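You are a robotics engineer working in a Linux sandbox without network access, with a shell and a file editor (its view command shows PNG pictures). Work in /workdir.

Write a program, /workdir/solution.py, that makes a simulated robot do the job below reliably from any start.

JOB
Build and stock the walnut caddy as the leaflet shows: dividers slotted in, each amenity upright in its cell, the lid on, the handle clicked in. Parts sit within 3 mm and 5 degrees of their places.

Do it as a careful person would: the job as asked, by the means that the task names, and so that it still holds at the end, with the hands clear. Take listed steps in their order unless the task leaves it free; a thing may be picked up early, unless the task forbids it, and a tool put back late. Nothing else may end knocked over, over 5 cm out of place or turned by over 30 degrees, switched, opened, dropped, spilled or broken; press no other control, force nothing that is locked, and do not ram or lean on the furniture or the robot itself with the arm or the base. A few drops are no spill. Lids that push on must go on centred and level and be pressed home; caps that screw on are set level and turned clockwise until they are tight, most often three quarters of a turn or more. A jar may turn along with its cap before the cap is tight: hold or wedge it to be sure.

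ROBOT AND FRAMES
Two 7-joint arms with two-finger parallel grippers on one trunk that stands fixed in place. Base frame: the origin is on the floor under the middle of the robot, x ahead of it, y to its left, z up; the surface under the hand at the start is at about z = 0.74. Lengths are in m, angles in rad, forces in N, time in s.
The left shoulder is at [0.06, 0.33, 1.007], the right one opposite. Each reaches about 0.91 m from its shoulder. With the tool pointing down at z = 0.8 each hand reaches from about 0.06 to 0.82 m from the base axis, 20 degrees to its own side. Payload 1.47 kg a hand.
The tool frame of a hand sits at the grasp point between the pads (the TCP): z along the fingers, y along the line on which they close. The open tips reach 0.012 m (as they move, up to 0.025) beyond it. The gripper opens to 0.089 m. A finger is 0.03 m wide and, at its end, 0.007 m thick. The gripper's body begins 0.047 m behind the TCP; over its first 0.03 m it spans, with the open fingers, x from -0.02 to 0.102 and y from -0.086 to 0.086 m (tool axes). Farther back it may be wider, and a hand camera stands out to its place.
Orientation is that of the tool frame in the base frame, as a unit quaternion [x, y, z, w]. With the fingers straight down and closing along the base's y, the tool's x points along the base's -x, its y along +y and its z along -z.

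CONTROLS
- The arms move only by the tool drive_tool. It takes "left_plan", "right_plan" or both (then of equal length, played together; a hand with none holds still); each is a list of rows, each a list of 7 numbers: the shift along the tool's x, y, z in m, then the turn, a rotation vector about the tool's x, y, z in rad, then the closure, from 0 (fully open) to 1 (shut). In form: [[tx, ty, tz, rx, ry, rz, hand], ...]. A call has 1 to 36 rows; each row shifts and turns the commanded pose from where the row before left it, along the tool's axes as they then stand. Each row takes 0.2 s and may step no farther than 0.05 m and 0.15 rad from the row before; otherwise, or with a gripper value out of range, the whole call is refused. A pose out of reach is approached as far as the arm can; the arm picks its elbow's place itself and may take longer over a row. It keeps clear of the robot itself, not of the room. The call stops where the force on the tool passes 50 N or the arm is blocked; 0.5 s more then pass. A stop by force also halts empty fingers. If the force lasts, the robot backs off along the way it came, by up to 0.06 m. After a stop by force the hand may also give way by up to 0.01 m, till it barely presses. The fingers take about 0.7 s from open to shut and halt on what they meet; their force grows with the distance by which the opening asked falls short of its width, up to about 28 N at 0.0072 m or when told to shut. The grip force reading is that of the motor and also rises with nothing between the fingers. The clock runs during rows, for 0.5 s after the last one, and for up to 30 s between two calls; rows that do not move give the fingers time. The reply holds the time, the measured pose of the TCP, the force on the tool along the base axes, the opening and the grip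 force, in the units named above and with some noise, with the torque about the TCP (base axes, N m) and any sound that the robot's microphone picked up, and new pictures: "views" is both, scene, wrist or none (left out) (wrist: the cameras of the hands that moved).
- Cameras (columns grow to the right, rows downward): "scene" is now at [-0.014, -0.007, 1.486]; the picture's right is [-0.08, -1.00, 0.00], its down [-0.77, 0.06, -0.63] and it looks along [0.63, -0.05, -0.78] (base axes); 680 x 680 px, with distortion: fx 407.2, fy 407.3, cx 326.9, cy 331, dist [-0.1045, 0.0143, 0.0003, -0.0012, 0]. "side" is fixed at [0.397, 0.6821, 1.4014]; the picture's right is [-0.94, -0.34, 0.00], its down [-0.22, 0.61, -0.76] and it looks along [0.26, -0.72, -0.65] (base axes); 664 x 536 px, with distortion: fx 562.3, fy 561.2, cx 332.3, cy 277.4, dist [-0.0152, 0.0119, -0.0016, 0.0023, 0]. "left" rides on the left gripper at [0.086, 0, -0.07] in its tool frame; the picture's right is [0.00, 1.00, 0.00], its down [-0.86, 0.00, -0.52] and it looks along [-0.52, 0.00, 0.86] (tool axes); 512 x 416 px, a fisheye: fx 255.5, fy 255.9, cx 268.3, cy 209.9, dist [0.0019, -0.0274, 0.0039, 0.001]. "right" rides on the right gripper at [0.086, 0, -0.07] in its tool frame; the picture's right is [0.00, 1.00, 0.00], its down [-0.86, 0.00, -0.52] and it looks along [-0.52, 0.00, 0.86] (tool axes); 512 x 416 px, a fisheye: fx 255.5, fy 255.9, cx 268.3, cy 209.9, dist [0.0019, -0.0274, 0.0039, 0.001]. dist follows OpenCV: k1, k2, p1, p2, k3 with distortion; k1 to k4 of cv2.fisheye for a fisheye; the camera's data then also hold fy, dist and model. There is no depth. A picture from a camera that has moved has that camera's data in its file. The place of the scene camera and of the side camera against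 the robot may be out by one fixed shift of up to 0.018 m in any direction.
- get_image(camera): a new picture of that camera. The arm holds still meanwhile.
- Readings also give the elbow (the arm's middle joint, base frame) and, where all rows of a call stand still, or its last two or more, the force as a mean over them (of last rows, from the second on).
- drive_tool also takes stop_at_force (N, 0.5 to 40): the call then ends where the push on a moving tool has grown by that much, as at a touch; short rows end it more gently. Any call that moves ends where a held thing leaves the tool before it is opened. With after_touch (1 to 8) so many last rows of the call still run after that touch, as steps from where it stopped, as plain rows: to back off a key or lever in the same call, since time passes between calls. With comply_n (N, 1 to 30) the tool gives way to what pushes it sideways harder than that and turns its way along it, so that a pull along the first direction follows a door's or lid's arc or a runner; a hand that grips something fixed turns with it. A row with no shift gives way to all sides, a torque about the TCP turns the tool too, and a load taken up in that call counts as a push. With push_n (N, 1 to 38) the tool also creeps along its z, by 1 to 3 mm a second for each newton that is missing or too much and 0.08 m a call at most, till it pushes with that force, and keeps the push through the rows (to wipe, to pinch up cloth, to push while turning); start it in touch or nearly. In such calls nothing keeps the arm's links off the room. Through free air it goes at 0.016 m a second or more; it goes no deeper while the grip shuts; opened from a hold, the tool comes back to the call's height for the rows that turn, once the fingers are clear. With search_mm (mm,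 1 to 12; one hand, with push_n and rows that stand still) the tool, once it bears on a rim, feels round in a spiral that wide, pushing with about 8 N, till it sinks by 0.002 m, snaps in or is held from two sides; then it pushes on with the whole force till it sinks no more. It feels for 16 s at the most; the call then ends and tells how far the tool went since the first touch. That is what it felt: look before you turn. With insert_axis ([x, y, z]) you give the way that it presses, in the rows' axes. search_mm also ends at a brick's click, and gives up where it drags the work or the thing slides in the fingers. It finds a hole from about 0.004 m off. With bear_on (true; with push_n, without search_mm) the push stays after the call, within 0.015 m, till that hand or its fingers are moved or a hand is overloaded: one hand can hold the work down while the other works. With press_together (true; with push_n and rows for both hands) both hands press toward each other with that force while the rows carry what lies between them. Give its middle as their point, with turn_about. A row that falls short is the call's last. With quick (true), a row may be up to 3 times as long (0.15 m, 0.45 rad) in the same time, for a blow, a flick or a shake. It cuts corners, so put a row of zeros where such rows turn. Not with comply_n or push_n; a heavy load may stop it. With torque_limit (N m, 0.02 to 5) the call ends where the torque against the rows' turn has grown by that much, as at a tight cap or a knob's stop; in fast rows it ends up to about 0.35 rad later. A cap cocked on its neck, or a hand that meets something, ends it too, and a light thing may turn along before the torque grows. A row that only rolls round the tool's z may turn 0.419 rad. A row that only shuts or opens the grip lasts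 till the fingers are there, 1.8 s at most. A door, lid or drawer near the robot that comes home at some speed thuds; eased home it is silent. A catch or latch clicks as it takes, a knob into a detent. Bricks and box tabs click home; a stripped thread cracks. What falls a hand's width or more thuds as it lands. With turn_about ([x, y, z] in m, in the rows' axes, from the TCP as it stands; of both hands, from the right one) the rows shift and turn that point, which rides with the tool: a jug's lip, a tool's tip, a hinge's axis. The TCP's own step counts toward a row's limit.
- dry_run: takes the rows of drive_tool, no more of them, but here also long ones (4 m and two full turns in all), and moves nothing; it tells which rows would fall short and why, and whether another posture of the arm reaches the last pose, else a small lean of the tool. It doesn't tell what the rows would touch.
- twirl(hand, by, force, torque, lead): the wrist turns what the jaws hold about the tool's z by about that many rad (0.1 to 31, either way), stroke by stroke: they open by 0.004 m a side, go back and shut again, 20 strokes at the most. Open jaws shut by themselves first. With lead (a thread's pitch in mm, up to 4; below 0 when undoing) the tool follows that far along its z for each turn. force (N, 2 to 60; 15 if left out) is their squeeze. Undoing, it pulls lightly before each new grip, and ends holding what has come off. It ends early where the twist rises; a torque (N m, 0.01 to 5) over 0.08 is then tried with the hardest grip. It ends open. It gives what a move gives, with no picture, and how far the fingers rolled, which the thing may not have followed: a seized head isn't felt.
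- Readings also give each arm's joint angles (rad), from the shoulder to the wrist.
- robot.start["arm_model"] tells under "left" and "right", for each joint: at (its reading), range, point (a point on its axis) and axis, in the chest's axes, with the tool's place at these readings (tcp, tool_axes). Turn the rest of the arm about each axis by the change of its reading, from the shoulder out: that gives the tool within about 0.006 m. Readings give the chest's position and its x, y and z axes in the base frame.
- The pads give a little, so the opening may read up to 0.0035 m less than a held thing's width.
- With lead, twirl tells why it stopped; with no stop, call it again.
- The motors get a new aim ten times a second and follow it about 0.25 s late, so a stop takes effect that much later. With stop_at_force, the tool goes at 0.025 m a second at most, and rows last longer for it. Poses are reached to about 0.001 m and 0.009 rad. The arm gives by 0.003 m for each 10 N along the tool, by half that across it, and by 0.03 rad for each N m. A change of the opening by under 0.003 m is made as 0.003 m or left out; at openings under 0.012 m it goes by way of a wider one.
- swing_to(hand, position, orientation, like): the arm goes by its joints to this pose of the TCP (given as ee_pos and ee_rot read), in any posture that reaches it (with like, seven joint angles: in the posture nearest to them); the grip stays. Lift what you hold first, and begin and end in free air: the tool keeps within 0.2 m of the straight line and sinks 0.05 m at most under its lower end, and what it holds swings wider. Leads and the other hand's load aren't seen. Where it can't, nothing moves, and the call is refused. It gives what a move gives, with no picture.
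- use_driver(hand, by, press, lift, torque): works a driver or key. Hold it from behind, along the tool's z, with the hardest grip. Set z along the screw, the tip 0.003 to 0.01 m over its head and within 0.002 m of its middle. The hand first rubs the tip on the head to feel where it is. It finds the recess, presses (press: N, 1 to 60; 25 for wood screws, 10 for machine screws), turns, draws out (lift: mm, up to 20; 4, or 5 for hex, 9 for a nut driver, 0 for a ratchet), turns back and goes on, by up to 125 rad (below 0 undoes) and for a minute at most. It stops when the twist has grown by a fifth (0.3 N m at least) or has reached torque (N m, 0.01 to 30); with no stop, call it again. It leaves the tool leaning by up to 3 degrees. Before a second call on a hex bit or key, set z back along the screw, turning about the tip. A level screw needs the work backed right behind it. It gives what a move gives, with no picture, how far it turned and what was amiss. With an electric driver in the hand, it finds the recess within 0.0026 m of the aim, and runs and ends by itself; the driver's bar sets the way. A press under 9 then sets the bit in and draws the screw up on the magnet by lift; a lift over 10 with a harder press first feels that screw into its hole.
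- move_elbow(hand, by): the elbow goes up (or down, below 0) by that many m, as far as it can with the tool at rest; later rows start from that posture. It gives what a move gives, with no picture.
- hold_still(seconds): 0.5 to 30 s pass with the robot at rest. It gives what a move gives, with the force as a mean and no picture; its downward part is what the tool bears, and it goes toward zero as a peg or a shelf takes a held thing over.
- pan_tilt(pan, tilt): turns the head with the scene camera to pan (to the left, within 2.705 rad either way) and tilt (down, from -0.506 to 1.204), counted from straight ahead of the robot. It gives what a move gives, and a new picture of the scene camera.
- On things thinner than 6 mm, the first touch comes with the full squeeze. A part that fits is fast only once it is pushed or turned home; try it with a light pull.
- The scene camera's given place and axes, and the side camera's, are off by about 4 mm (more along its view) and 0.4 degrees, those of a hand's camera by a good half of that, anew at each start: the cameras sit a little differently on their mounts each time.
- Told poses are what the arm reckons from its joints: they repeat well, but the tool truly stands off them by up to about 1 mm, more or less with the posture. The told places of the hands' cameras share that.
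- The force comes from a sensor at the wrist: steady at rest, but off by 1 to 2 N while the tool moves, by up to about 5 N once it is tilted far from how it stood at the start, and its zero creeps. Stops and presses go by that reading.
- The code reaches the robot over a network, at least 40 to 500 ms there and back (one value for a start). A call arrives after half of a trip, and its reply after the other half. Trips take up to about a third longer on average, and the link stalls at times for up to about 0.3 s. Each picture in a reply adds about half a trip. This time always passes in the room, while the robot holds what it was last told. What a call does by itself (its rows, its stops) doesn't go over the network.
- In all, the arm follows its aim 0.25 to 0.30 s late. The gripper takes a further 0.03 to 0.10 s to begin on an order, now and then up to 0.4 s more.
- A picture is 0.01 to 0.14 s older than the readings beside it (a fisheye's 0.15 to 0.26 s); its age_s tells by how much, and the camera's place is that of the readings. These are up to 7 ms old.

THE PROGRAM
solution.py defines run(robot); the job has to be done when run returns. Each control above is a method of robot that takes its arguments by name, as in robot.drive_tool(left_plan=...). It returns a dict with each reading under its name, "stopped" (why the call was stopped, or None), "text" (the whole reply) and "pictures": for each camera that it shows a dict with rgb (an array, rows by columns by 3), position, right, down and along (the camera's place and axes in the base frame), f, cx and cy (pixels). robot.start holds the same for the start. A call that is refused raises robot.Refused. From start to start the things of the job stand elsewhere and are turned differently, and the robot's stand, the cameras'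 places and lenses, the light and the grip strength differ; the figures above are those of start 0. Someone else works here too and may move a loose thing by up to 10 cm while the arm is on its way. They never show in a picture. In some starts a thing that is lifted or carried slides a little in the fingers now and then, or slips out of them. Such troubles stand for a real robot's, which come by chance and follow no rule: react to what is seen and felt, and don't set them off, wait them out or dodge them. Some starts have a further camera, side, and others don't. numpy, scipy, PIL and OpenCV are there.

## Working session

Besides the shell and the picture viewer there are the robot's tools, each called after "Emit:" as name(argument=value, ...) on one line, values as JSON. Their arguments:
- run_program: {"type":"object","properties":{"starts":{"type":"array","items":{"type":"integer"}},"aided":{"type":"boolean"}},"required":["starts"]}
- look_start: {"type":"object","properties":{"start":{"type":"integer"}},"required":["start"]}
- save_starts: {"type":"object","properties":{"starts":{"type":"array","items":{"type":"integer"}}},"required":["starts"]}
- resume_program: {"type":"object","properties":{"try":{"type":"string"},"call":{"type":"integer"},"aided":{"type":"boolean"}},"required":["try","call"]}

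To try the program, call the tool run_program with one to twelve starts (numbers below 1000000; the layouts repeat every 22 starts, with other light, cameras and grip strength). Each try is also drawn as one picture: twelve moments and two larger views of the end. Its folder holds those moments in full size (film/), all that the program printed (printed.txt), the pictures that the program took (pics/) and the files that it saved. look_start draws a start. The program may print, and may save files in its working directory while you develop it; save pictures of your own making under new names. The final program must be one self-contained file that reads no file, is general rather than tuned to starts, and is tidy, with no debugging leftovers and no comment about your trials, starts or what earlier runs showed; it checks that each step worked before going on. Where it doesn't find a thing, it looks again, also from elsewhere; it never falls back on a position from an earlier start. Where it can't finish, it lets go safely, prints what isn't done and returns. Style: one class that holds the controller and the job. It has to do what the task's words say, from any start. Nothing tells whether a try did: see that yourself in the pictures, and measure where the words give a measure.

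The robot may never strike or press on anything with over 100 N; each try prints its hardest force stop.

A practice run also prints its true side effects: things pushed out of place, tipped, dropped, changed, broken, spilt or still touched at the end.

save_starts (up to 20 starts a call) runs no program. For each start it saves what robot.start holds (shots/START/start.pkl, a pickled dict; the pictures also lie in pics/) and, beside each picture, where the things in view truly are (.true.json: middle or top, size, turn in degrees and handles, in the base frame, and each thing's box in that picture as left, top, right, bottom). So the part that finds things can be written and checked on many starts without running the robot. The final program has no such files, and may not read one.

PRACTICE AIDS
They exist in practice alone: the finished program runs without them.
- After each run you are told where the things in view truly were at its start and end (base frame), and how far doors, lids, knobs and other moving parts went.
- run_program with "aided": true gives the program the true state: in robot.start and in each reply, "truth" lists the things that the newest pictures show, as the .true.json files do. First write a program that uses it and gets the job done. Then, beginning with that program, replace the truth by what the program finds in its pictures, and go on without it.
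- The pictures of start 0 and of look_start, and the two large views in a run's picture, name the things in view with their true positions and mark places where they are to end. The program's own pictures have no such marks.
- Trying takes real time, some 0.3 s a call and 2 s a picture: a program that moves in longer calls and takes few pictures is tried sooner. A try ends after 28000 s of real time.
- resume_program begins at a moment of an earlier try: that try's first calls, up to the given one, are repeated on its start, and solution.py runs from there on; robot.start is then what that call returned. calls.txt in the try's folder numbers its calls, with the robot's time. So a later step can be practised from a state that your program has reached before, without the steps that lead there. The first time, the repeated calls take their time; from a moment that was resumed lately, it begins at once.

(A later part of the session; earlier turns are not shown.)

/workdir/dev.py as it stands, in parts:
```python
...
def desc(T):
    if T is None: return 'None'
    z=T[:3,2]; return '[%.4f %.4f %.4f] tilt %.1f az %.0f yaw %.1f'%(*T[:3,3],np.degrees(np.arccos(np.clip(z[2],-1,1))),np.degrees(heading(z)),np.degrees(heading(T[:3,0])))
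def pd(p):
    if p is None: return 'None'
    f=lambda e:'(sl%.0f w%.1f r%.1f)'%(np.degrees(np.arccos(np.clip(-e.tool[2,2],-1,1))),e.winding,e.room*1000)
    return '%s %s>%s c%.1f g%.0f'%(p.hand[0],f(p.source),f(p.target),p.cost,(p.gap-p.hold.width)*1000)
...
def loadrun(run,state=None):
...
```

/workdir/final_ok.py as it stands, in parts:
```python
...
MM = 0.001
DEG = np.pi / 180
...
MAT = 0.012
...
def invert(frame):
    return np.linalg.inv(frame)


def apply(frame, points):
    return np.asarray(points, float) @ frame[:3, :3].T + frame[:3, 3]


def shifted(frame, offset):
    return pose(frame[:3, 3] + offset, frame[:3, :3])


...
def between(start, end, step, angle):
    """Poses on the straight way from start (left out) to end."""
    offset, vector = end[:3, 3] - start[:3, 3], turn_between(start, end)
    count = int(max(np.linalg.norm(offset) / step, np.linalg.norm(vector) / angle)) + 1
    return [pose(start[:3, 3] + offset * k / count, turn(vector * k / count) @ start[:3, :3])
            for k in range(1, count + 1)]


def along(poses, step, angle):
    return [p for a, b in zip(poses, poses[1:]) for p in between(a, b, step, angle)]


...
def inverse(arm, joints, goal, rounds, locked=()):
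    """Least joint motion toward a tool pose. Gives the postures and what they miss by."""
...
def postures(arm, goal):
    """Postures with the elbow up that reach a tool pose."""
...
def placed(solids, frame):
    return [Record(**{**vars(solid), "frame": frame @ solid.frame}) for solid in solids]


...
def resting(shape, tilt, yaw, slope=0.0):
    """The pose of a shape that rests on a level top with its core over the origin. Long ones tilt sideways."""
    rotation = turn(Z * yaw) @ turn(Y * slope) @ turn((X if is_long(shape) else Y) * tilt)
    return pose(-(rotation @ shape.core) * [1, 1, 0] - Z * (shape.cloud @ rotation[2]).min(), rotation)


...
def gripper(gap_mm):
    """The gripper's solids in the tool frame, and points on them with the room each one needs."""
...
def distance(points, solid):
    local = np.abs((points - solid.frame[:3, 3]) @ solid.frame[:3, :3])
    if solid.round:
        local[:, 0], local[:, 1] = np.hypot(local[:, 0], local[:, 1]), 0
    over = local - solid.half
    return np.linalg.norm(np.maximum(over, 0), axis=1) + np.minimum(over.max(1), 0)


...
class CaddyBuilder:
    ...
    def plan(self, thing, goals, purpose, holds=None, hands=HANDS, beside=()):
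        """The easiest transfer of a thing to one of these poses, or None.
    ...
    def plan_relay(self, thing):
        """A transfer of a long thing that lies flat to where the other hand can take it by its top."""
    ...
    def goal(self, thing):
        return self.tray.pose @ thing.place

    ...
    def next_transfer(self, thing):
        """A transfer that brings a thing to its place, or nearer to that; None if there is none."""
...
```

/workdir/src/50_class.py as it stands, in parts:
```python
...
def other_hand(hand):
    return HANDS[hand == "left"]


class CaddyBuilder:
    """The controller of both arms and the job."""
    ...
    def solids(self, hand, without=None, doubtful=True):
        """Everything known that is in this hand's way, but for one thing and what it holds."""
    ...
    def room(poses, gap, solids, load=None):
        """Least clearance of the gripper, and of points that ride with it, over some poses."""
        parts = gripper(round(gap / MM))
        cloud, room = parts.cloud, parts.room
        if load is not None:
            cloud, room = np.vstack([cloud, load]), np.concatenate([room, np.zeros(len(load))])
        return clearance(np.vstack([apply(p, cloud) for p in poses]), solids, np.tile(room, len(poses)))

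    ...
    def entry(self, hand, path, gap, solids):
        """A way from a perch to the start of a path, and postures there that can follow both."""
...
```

Emit:
resume_program(try="036_start190", call=773, aided=true)

```text
start 190: the program ran to its end; ended at 2020 s after 76 calls; force stops 0; side effects: none; picture: runs/037_start190/film.png
truly, at the start (base frame, m): long divider middle [0.73, 0.135, 0.767], turned -90.0 degrees; long divider middle [0.768, 0.135, 0.767], turned -90.0 degrees; short divider middle [0.655, 0.445, 0.767], turned 0.0 degrees; short divider middle [0.655, 0.4, 0.767], turned 0.0 degrees; short divider middle [0.655, 0.355, 0.767], turned 0.0 degrees; mouth rinse middle [0.744, -0.277, 0.756], turned -3.0 degrees; hair balm middle [0.781, -0.028, 0.798], turned -95.0 degrees; bath foam middle [0.686, -0.262, 0.756], turned -177.0 degrees; hand cream middle [0.872, -0.124, 0.757], turned 92.0 degrees; sewing kit carton middle [0.619, -0.172, 0.785], turned -97.0 degrees; shoe sponge carton middle [0.687, -0.117, 0.785], turned -159.0 degrees; cotton buds carton middle [0.619, -0.1, 0.785], turned -87.0 degrees; shaving foam carton middle [0.698, -0.017, 0.785], turned -71.0 degrees; face scrub pot middle [0.443, -0.114, 0.763], turned 12.0 degrees; body butter pot middle [0.518, -0.192, 0.775], turned 10.0 degrees; foot soak pot middle [0.619, -0.028, 0.775], turned -90.0 degrees
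truly, at the end (base frame, m): long divider middle [0.582, 0.155, 0.777], turned -90.0 degrees; long divider middle [0.634, 0.155, 0.777], turned -90.0 degrees; short divider middle [0.608, 0.207, 0.777], turned 0.0 degrees; short divider middle [0.608, 0.155, 0.777], turned 0.0 degrees; short divider middle [0.608, 0.104, 0.777], turned 0.0 degrees; mouth rinse middle [0.66, 0.233, 0.808], turned 128.0 degrees; hair balm middle [0.66, 0.181, 0.808], turned -80.0 degrees; bath foam middle [0.66, 0.131, 0.808], turned -143.0 degrees; hand cream middle [0.66, 0.078, 0.808], turned 138.0 degrees; sewing kit carton middle [0.606, 0.234, 0.795], turned -90.0 degrees; shoe sponge carton middle [0.608, 0.182, 0.795], turned 180.0 degrees; cotton buds carton middle [0.608, 0.13, 0.795], turned -90.0 degrees; shaving foam carton middle [0.606, 0.076, 0.795], turned -89.0 degrees; face scrub pot middle [0.556, 0.233, 0.785], turned 41.0 degrees; body butter pot middle [0.556, 0.181, 0.785], turned 40.0 degrees; foot soak pot middle [0.556, 0.128, 0.785], turned -72.0 degrees
nudge mouth rinse l (sl0 w3.3 r13.0)>(sl0 w3.3 r12.9) c0.2 g22
   -> True True
nudge hair balm l (sl0 w3.4 r13.5)>(sl0 w3.4 r12.9) c0.2 g22
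   -> True True
nudge bath foam l (sl0 w3.5 r13.3)>(sl0 w3.5 r12.9) c0.2 g22
   -> True True
nudge hand cream l (sl0 w3.3 r12.8)>(sl0 w3.3 r12.6) c0.2 g22
   -> True True
nudge sewing kit None
nudge shoe sponge None
nudge cotton buds None
nudge shaving foam None
nudge face scrub l (sl20 w5.6 r0.1)>(sl20 w5.6 r0.6) c1.1 g14
   -> True True
nudge body butter None
nudge foot soak None
nudge lid r (sl10 w0.7 r7.4)>(sl10 w0.7 r7.2) c0.4 g22
   -> True True
The caddy is built and stocked.
tries [1, 1, 2, 1, 1, 1, 1, 1, 3, 1, 2, 1, 4, 1, 1, 1, 4, 2, 1]
```

```bash
cd /workdir && cp final_ok.py solution.py; grep -c OVERHANG runs/037_start190/log.txt; grep "OVERHANG\|^nudge\|misfit" runs/037_start190/log.txt | cut -c1-150 | awk '/OVERHANG/{n++; if(n<4)print; next}{n=0;print}' | head -70
```

```text
0
   misfit mouth rinse 1.0 0.2
   misfit hair balm 0.6 0.2
   misfit bath foam 1.6 0.2
   misfit hand cream 0.4 0.1
   misfit sewing kit 1.2 0.3
   misfit shoe sponge 0.6 1.4
   misfit cotton buds 0.4 0.5
   misfit shaving foam 2.6 0.1
   misfit face scrub 0.8 0.3
   misfit body butter 0.9 0.0
   misfit foot soak 1.0 0.4
   misfit lid 0.3 0.2
nudge mouth rinse l (sl0 w3.3 r13.0)>(sl0 w3.3 r12.9) c0.2 g22
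   misfit mouth rinse 0.3 0.2
nudge hair balm l (sl0 w3.4 r13.5)>(sl0 w3.4 r12.9) c0.2 g22
   misfit hair balm 0.6 0.4
nudge bath foam l (sl0 w3.5 r13.3)>(sl0 w3.5 r12.9) c0.2 g22
   misfit bath foam 1.8 0.3
nudge hand cream l (sl0 w3.3 r12.8)>(sl0 w3.3 r12.6) c0.2 g22
   misfit hand cream 0.5 0.1
nudge sewing kit None
nudge shoe sponge None
nudge cotton buds None
nudge shaving foam None
nudge face scrub l (sl20 w5.6 r0.1)>(sl20 w5.6 r0.6) c1.1 g14
   misfit face scrub 0.5 0.5
nudge body butter None
nudge foot soak None
nudge lid r (sl10 w0.7 r7.4)>(sl10 w0.7 r7.2) c0.4 g22
   misfit lid 1.1 0.2
   misfit mouth rinse 0.4 0.2
   misfit hair balm 0.6 0.4
   misfit bath foam 1.4 0.2
   misfit hand cream 0.8 0.1
   misfit sewing kit 1.1 0.2
   misfit shoe sponge 0.5 1.3
   misfit cotton buds 0.4 0.6
   misfit shaving foam 2.4 0.3
   misfit face scrub 0.5 0.5
   misfit body butter 0.8 0.1
   misfit foot soak 1.0 0.4
   misfit lid 0.3 0.2
```

```bash
cd /workdir && sed -n 1,60p dev.py
```

```text
import glob,json,pickle,os,sys,time
for _f in sorted(glob.glob('/workdir/src/[0-4]*.py')): exec(compile(open(_f).read(),_f,'exec'))
np.set_printoptions(precision=4,suppress=True,linewidth=200)
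MOUNT=pose([0.086,0,-0.07],Rotation.from_matrix(np.array([[0,1,0],[-0.8556,0,-0.5176],[-0.5176,0,0.8556]]).T).as_matrix())
def loadview(f,gap=0.0888,err=None):
    d=json.load(open(f+'.json')); d['rgb']=cv2.imread(f+'.png')[...,::-1].copy()
    v=make_view(f.split('_')[-1],d,None,gap); v.tool=v.told@invert(MOUNT); v.name=f; v.rgb=d['rgb']
    if err is not None: v.frame=v.told@pose(err[:3],turn(err[3:]))
    return v
def canvas(v,scale=2,gamma=0.7):
    im=255*(np.clip(v.image,0,255)/255.)**gamma
    return cv2.resize(im.astype(np.uint8),None,fx=scale,fy=scale,interpolation=cv2.INTER_CUBIC)
def dots(im,v,P,scale=2,col=(255,255,0),r=8):
    for u in (project(v,P)+0.5)*scale-0.5:
        cv2.circle(im,(int(round(u[0]*16)),int(round(u[1]*16))),r,col,-1,cv2.LINE_AA,4)
    return im
def show(ims,out='/workdir/v/a.png',cols=2,rot=False):
    ims=[cv2.rotate(i,cv2.ROTATE_180) if rot else i for i in ims]
    while len(ims)%cols: ims.append(ims[0]*0)
    cv2.imwrite(out,np.vstack([np.hstack(ims[i:i+cols]) for i in range(0,len(ims),cols)])[...,::-1])
def desc(T):
    if T is None: return 'None'
    z=T[:3,2]; return '[%.4f %.4f %.4f] tilt %.1f az %.0f yaw %.1f'%(*T[:3,3],np.degrees(np.arccos(np.clip(z[2],-1,1))),np.degrees(heading(z)),np.degrees(heading(T[:3,0])))
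def pd(p):
    if p is None: return 'None'
    f=lambda e:'(sl%.0f w%.1f r%.1f)'%(np.degrees(np.arccos(np.clip(-e.tool[2,2],-1,1))),e.winding,e.room*1000)
    return '%s %s>%s c%.1f g%.0f'%(p.hand[0],f(p.source),f(p.target),p.cost,(p.gap-p.hold.width)*1000)
def true_pose(t,sh):
    R=turn(Z*t['yaw']*DEG)@turn(X*t['tilt']*DEG)
    if sh.kind=='carton' and t['tilt']>45: R=turn(Z*t['yaw']*DEG)@turn(Y*t['tilt']*DEG)
    return pose(np.array(t['centre'])-R@sh.middle,R)
_src=''.join(open(_f).read() for _f in sorted(glob.glob('/workdir/src/[5-8]*.py')))
open('/workdir/v/_cls.py','w').write(_src); exec(compile(_src,'/workdir/v/_cls.py','exec'))
def fresh(i=0): return CaddyBuilder(Record(start=pickle.load(open(f'/workdir/shots/{i}/start.pkl','rb'))))
def adopt(j,st):
    """take a pickled state over into a job made by the present code"""
    for k,v in st.items():
        if k in ('reading','arms','aim','asked_gap','mount','table_colour','parked','station'): setattr(j,k,v)
    j.order=[]; left=list(j.things)
    for b in st['things']:
        a=left.pop([x.name for x in left].index(b.name)); j.order.append(a)
        for k in vars(a):
            if k not in ('name','shape','place') and hasattr(b,k): setattr(a,k,getattr(b,k))
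    if j.station is not None:
        j.tops,j.fixtures=(placed(s,j.station) for s in workbench())
        j.fixtures+=[s for s in st['fixtures'] if s.colour=='wood']
        if j.leaflet.pose is None: j.leaflet.pose,j.leaflet.sure=j.station@pose((0.24,-0.005,-MAT)),True
def loadrun(run,state=None):
    M=pickle.load(open(f'/workdir/runs/{run}/metas.pkl','rb'))
    j=fresh(); adopt(j,M['state'] if state is None else pickle.load(open(f'/workdir/runs/{run}/state_{state:03d}.pkl','rb'))); j.metas=M['metas']; j.run=run
    files={h:[f[:-5] for f in sorted(glob.glob(f'/workdir/runs/{run}/pics/*_{h}.json'),key=lambda f:int(os.path.basename(f).split('_')[0])) if '/000_' not in f] for h in HANDS}
    def view(n):
        m=j.metas[n]; ks=[k for k in j.metas if j.metas[k]['hand']==m['hand']]; fs=files[m['hand']]
        if len(fs)>=len(ks): f=fs[ks.index(n)-len(ks)]
        else:
            d=[np.linalg.norm(np.array(json.load(open(f+'.json'))['position'])-(m['tool']@MOUNT)[:3,3])+1e-6*abs(i-ks.index(n)) for i,f in enumerate(fs)]
            if min(d)>0.002: return None
            f=fs[int(np.argmin(d))]
        v=loadview(f,m['gap'],j.mount[m['hand']]); v.tool=m['tool']; v.n=n; classify(v,j.table_colour[m['hand']]); return v
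    j.view=view
```

```bash
cd /workdir && cat > t_over.py <<'EOF'
exec(open('/workdir/dev.py').read())
def log(*a): pass
j=loadrun('036_start190',788)
cnt=[0]
hh=CaddyBuilder.has_headroom
def wrap(self,low,high,gap,solids):
    ok=hh(self,low,high,gap,solids)
    if not ok:
        cnt[0]+=1
        if cnt[0]<3: print('    OVER',desc(low),round(self.room(between(low,high,0.012,1),gap,solids)/MM,1),round(self.room([low],gap,solids)/MM,1))
    return ok
CaddyBuilder.has_headroom=wrap
for t in j.amenities[4:11]:
    for tries in (5,12):
        t.tries=tries; cnt[0]=0; t0=time.time()
        p=j.plan(t,[j.goal(t)],'nudge')
        print(t.name,tries,pd(p),cnt[0],round(time.time()-t0,1))
        if p:
            e=j.entry(p.hand,p.path,p.gap,j.solids(p.hand))
            print('     fine room',round(j.room(along(e.way,0.003,0.05),p.gap,j.solids(p.hand))/MM,1))
EOF
python t_over.py 2>&1 | head -70
```

```text
sewing kit 5 None 0 0.3
    OVER [0.5936 0.2346 0.8816] tilt 144.9 az -0 yaw 180.0 -3.4 3.0
    OVER [0.5920 0.2346 0.8777] tilt 134.9 az -0 yaw -0.0 -2.6 6.6
sewing kit 12 None 6 0.7
shoe sponge 5 None 0 0.3
    OVER [0.5943 0.1821 0.8820] tilt 145.0 az -1 yaw 178.9 -8.2 -2.1
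    OVER [0.5943 0.1821 0.8820] tilt 145.0 az -1 yaw 178.9 -8.2 -2.1
shoe sponge 12 None 10 0.9
cotton buds 5 None 0 0.3
    OVER [0.5947 0.1303 0.8819] tilt 144.8 az 1 yaw -179.3 -8.5 -2.3
    OVER [0.5947 0.1303 0.8819] tilt 144.8 az 1 yaw -179.3 -8.5 -2.3
cotton buds 12 None 6 0.7
    OVER [0.5932 0.0762 0.8818] tilt 144.9 az -0 yaw 179.7 -3.1 4.3
    OVER [0.5932 0.0762 0.8818] tilt 144.9 az -0 yaw 179.7 -3.1 4.3
shaving foam 5 None 2 0.4
    OVER [0.5932 0.0762 0.8818] tilt 144.9 az -0 yaw 179.7 -3.1 4.3
    OVER [0.5932 0.0762 0.8818] tilt 144.9 az -0 yaw 179.7 -3.1 4.3
shaving foam 12 None 14 1.4
face scrub 5 l (sl20 w5.6 r0.1)>(sl20 w5.6 r0.6) c1.1 g14 0 1.8
     fine room 13.2
face scrub 12 l (sl20 w5.6 r0.1)>(sl20 w5.6 r0.6) c1.1 g14 0 2.6
     fine room 13.2
body butter 5 l (sl20 w5.7 r-0.1)>(sl20 w5.7 r-0.1) c1.2 g7 0 1.9
     fine room 9.6
body butter 12 l (sl20 w5.7 r-0.1)>(sl20 w5.7 r-0.1) c1.2 g7 0 3.4
     fine room 9.6
foot soak 5 None 0 1.9
foot soak 12 l (sl20 w1.3 r-1.5)>(sl20 w1.3 r-0.4) c1.1 g7 0 2.8
     fine room 8.7
```

```bash
cd /workdir && cat > t_over2.py <<'EOF'
exec(open('/workdir/dev.py').read())
def log(*a): pass
j=loadrun('036_start190',788)
CaddyBuilder.has_headroom=lambda *a:True
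t=j.amenities[7]; t.tries=5; t.setbacks=[]
p=j.plan(t,[j.goal(t)],'nudge'); print(pd(p))
H=placed(j.handle.shape.solids,j.handle.pose)
g=gripper(round(p.gap/MM))
for h in np.arange(0,0.07,0.005):
    T=shifted(p.path[0],Z*h); P=apply(T,g.cloud)
    d=np.min([distance(P,s) for s in H],0); k=d.argmin()
    print(round(T[2,3],4),round(d[k]/MM,1),(g.cloud[k]/MM).round(0),round((d-g.room).min()/MM,1))
EOF
python t_over2.py 2>&1 | head -70
```

```text
r (sl35 w0.8 r0.4)>(sl35 w0.8 r-0.6) c2.1 g7
0.8818 0.4 [ -9. -35.  11.] 0.4
0.8868 -0.4 [-15. -29.  -0.] -0.4
0.8918 -1.4 [-15. -25.   4.] -1.4
0.8968 -3.5 [-9. 35.  3.] -3.5
0.9018 -4.8 [-9. 35.  7.] -4.8
0.9068 -4.8 [-5. 35. 11.] -4.8
0.9118 -4.8 [-5. 35. 15.] -4.8
0.9168 -2.7 [-2. 35. 15.] -2.7
0.9218 -2.2 [ 0. 25. 24.] -2.2
0.9268 0.5 [ 2. 32. 20.] 0.5
0.9318 1.3 [ 8. 29. 24.] 1.3
0.9368 4.8 [ 8. 29. 24.] 4.8
0.9418 8.8 [11. 29. 24.] 8.8
0.9468 12.8 [15. 29. 24.] 12.8
0.9518 17.0 [15. 29. 24.] 17.0
```

```bash
cd /workdir && cat > t_over3.py <<'EOF'
exec(open('/workdir/dev.py').read())
def log(*a): pass
hh=CaddyBuilder.has_headroom
hits=[]
def wrap(self,low,high,gap,solids):
    ok=hh(self,low,high,gap,solids)
    if not ok: hits.append((desc(low),round(self.room(between(low,high,0.012,1),gap,solids)/MM,1),round(self.room([low],gap,solids)/MM,1)))
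    return ok
for run in sys.argv[1:]:
    n=0
    for f in sorted(glob.glob(f'runs/{run}/state_*.pkl')):
        j=loadrun(run,int(f[-7:-4]))
        t=next((t for t in j.steps if not t.done),None)
        if t is None or t.pose is None or any(x.hand for x in j.things) or not t.sure: continue
        t.tries+=1
        CaddyBuilder.has_headroom=wrap; hits.clear()
        p=j.next_transfer(t); n+=1
        if hits:
            CaddyBuilder.has_headroom=lambda *a:True
            print(run,f[-7:-4],t.name,len(hits),hits[0],'\n     new',pd(p),'old',pd(j.next_transfer(t)))
    print(run,n,'plans',flush=True)
EOF
(python t_over3.py 034_start154 034_start155 034_start156 034_start157 034_start158 034_start159 034_start160 034_start161 034_start163 034_start174 034_start175 > v/o1.txt 2>&1 &
python t_over3.py 033_start142 033_start143 033_start144 033_start145 033_start146 033_start147 033_start148 033_start149 033_start150 033_start151 033_start153 > v/o2.txt 2>&1; wait); cat v/o1.txt v/o2.txt | cut -c1-200 | head -70
```

```text
034_start154 19 plans
034_start155 19 plans
034_start156 19 plans
034_start157 19 plans
034_start158 19 plans
034_start159 19 plans
034_start160 19 plans
034_start161 19 plans
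034_start163 19 plans
034_start174 19 plans
034_start175 19 plans
033_start142 19 plans
033_start143 19 plans
033_start144 20 plans
033_start145 19 plans
033_start146 19 plans
033_start147 19 plans
033_start148 19 plans
033_start149 20 plans
033_start150 19 plans
033_start151 19 plans
033_start153 19 plans
```

```bash
cd /workdir && cat > t_over4.py <<'EOF'
exec(open('/workdir/dev.py').read())
def log(*a): pass
hh=CaddyBuilder.has_headroom
hits=[]
def wrap(self,low,high,gap,solids):
    ok=hh(self,low,high,gap,solids)
    if not ok: hits.append((desc(low),round(self.room(between(low,high,0.012,1),gap,solids)/MM,1),round(self.room([low],gap,solids)/MM,1)))
    return ok
CaddyBuilder.has_headroom=wrap
for run in sys.argv[1:]:
  fs=sorted(glob.glob(f'runs/{run}/state_*.pkl'))
  for f,idx in ((fs[0],0),(fs[3],3),(fs[-2],18)):
   for y in (-0.15,0.25):
    j=loadrun(run,int(f[-7:-4])); t=j.steps[idx]; t.tries=2; t.done=False
    t.pose=shifted(resting(t.shape,(88 if idx==18 else 90)*DEG,90*DEG),[0.42 if idx==18 else 0.36,y,j.station[2,3]-MAT])
    hits.clear()
    p=j.plan_relay(t)
    if not p: print(run,t.name,y,'no relay',len(hits)); continue
    e=j.entry(p.hand,p.path,p.gap,j.solids(p.hand)); q=e.postures[:1]; arm=j.arms[p.hand]
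    for g in along(e.way+p.path[1:4],0.05,0.2): q,_=inverse(arm,q,g,6)
    T=p.path[3]; j.reading[p.hand+'_ee_pos']=T[:3,3].tolist(); j.reading[p.hand+'_ee_rot']=Rotation.from_matrix(T[:3,:3]).as_quat().tolist(); j.reading[p.hand+'_joint angles']=q[0].tolist(); j.reading[p.hand+'_finger_gap']=p.hold.width
    j.aim[p.hand]=T; t.hand=p.hand; t.grip=invert(p.hold.tool); t.pose=T@t.grip
    o=other_hand(p.hand)
    p2=j.plan(t,[j.goal(t)],'home',hands=[o])
    print(run,t.name,y,pd(p),'|',pd(p2),p2 and bool(j.entry(o,p2.path,p2.gap,j.solids(o))),len(hits),hits[:1],flush=True)
EOF
(python t_over4.py 034_start154 034_start155  > v/o1.txt 2>&1 &
python t_over4.py 033_start142 033_start143 > v/o2.txt 2>&1; wait); cat v/o1.txt v/o2.txt | cut -c1-230 | head -70
```

```text
034_start154 long divider -0.15 r (sl0 w5.1 r3.0)>(sl45 w3.5 r30.0) c2.1 g14 | l (sl45 w3.6 r10.3)>(sl0 w2.1 r12.7) c1.9 g22 True 0 []
034_start154 long divider 0.25 l (sl0 w5.1 r3.0)>(sl45 w3.6 r30.0) c2.1 g22 | r (sl45 w3.6 r10.3)>(sl0 w2.3 r12.7) c1.9 g22 True 0 []
034_start154 short divider -0.15 r (sl0 w5.1 r3.0)>(sl45 w3.5 r30.0) c2.1 g14 | l (sl45 w3.6 r10.3)>(sl0 w3.6 r8.9) c1.8 g22 True 0 []
034_start154 short divider 0.25 l (sl0 w5.1 r3.0)>(sl45 w3.6 r30.0) c2.1 g22 | r (sl45 w3.6 r10.3)>(sl0 w3.8 r8.9) c1.8 g22 True 0 []
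034_start154 handle -0.15 r (sl2 w5.1 r3.4)>(sl45 w3.5 r30.0) c1.1 g7 | l (sl36 w0.7 r5.0)>(sl19 w2.1 r30.0) c1.9 g7 True 0 []
034_start154 handle 0.25 l (sl2 w4.8 r3.4)>(sl45 w3.5 r30.0) c1.0 g7 | r (sl36 w3.8 r5.0)>(sl19 w2.2 r30.0) c2.0 g7 True 0 []
034_start155 long divider -0.15 r (sl0 w5.1 r3.0)>(sl45 w3.5 r30.0) c2.1 g22 | l (sl45 w3.6 r10.3)>(sl0 w2.2 r12.7) c1.9 g22 True 0 []
034_start155 long divider 0.25 l (sl0 w4.8 r3.0)>(sl45 w3.5 r30.0) c2.1 g22 | r (sl45 w3.6 r10.3)>(sl0 w2.1 r12.7) c1.9 g22 True 0 []
034_start155 short divider -0.15 r (sl0 w5.1 r3.0)>(sl45 w3.5 r30.0) c2.1 g22 | l (sl45 w3.6 r10.3)>(sl0 w3.8 r8.7) c1.8 g22 True 0 []
034_start155 short divider 0.25 l (sl0 w4.8 r3.0)>(sl45 w3.5 r30.0) c2.1 g22 | r (sl45 w3.6 r10.3)>(sl0 w3.7 r8.7) c1.8 g22 True 0 []
034_start155 handle -0.15 r (sl2 w5.1 r3.0)>(sl45 w3.5 r30.0) c1.1 g7 | l (sl36 w3.8 r5.0)>(sl19 w2.2 r30.0) c2.0 g7 True 0 []
034_start155 handle 0.25 l (sl2 w4.8 r3.4)>(sl45 w3.5 r30.0) c1.0 g22 | r (sl36 w0.7 r5.0)>(sl19 w2.1 r30.0) c1.9 g7 True 0 []
033_start142 long divider -0.15 r (sl0 w2.2 r3.0)>(sl45 w0.5 r30.0) c2.2 g22 | l (sl45 w3.6 r10.3)>(sl0 w2.1 r12.7) c1.9 g22 True 0 []
033_start142 long divider 0.25 l (sl0 w4.8 r3.0)>(sl45 w3.5 r30.0) c2.1 g22 | r (sl45 w3.6 r10.3)>(sl0 w2.3 r12.7) c1.9 g22 True 0 []
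033_start142 short divider -0.15 r (sl0 w2.2 r3.0)>(sl45 w0.5 r30.0) c2.2 g22 | l (sl45 w3.6 r10.3)>(sl0 w3.6 r8.5) c1.8 g22 True 0 []
033_start142 short divider 0.25 l (sl0 w4.8 r3.0)>(sl45 w3.5 r30.0) c2.1 g22 | r (sl45 w3.6 r10.3)>(sl0 w3.8 r8.5) c1.8 g22 True 0 []
033_start142 handle -0.15 r (sl2 w5.1 r3.4)>(sl45 w3.5 r30.0) c1.1 g7 | l (sl36 w0.7 r5.0)>(sl19 w2.1 r30.0) c1.9 g7 True 0 []
033_start142 handle 0.25 l (sl2 w4.8 r3.4)>(sl45 w3.5 r30.0) c1.0 g7 | r (sl36 w3.8 r5.0)>(sl19 w2.2 r30.0) c2.0 g7 True 0 []
033_start143 long divider -0.15 r (sl0 w2.2 r3.0)>(sl45 w0.5 r30.0) c2.2 g22 | l (sl45 w3.6 r10.3)>(sl0 w2.2 r12.7) c1.9 g22 True 0 []
033_start143 long divider 0.25 l (sl0 w4.8 r3.0)>(sl45 w3.5 r30.0) c2.1 g22 | r (sl45 w3.6 r10.3)>(sl0 w2.1 r12.7) c1.9 g22 True 0 []
033_start143 short divider -0.15 r (sl0 w2.2 r3.0)>(sl45 w0.5 r30.0) c2.2 g22 | l (sl45 w3.6 r10.3)>(sl0 w3.8 r8.7) c1.8 g22 True 0 []
033_start143 short divider 0.25 l (sl0 w4.8 r3.0)>(sl45 w3.5 r30.0) c2.1 g22 | r (sl45 w3.6 r10.3)>(sl0 w3.7 r8.7) c1.8 g22 True 0 []
033_start143 handle -0.15 r (sl2 w5.1 r3.4)>(sl45 w3.5 r30.0) c1.1 g7 | l (sl36 w3.8 r5.0)>(sl19 w2.2 r30.0) c2.0 g7 True 0 []
033_start143 handle 0.25 l (sl2 w4.8 r3.4)>(sl45 w3.5 r30.0) c1.0 g22 | r (sl36 w0.7 r5.0)>(sl19 w2.1 r30.0) c1.9 g7 True 0 []
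```

```bash
cd /workdir && python mkfinal.py && cp solution.py final_ok.py && grep -n "log(\|\.mark(\|open(\|truth" solution.py; md5sum solution.py
```

```text
lines 2186 classes 1
undefined trouble 2180
unused local palette row
768:    logs = np.log(image + 4)
788:    return tones(image) - np.float32([0, 0, np.log(124)])
1067:            logs = np.log(view.image.mean(2) + shape.marks.haze)
a42888083871ffaa0522f286f1ad6262  solution.py
```

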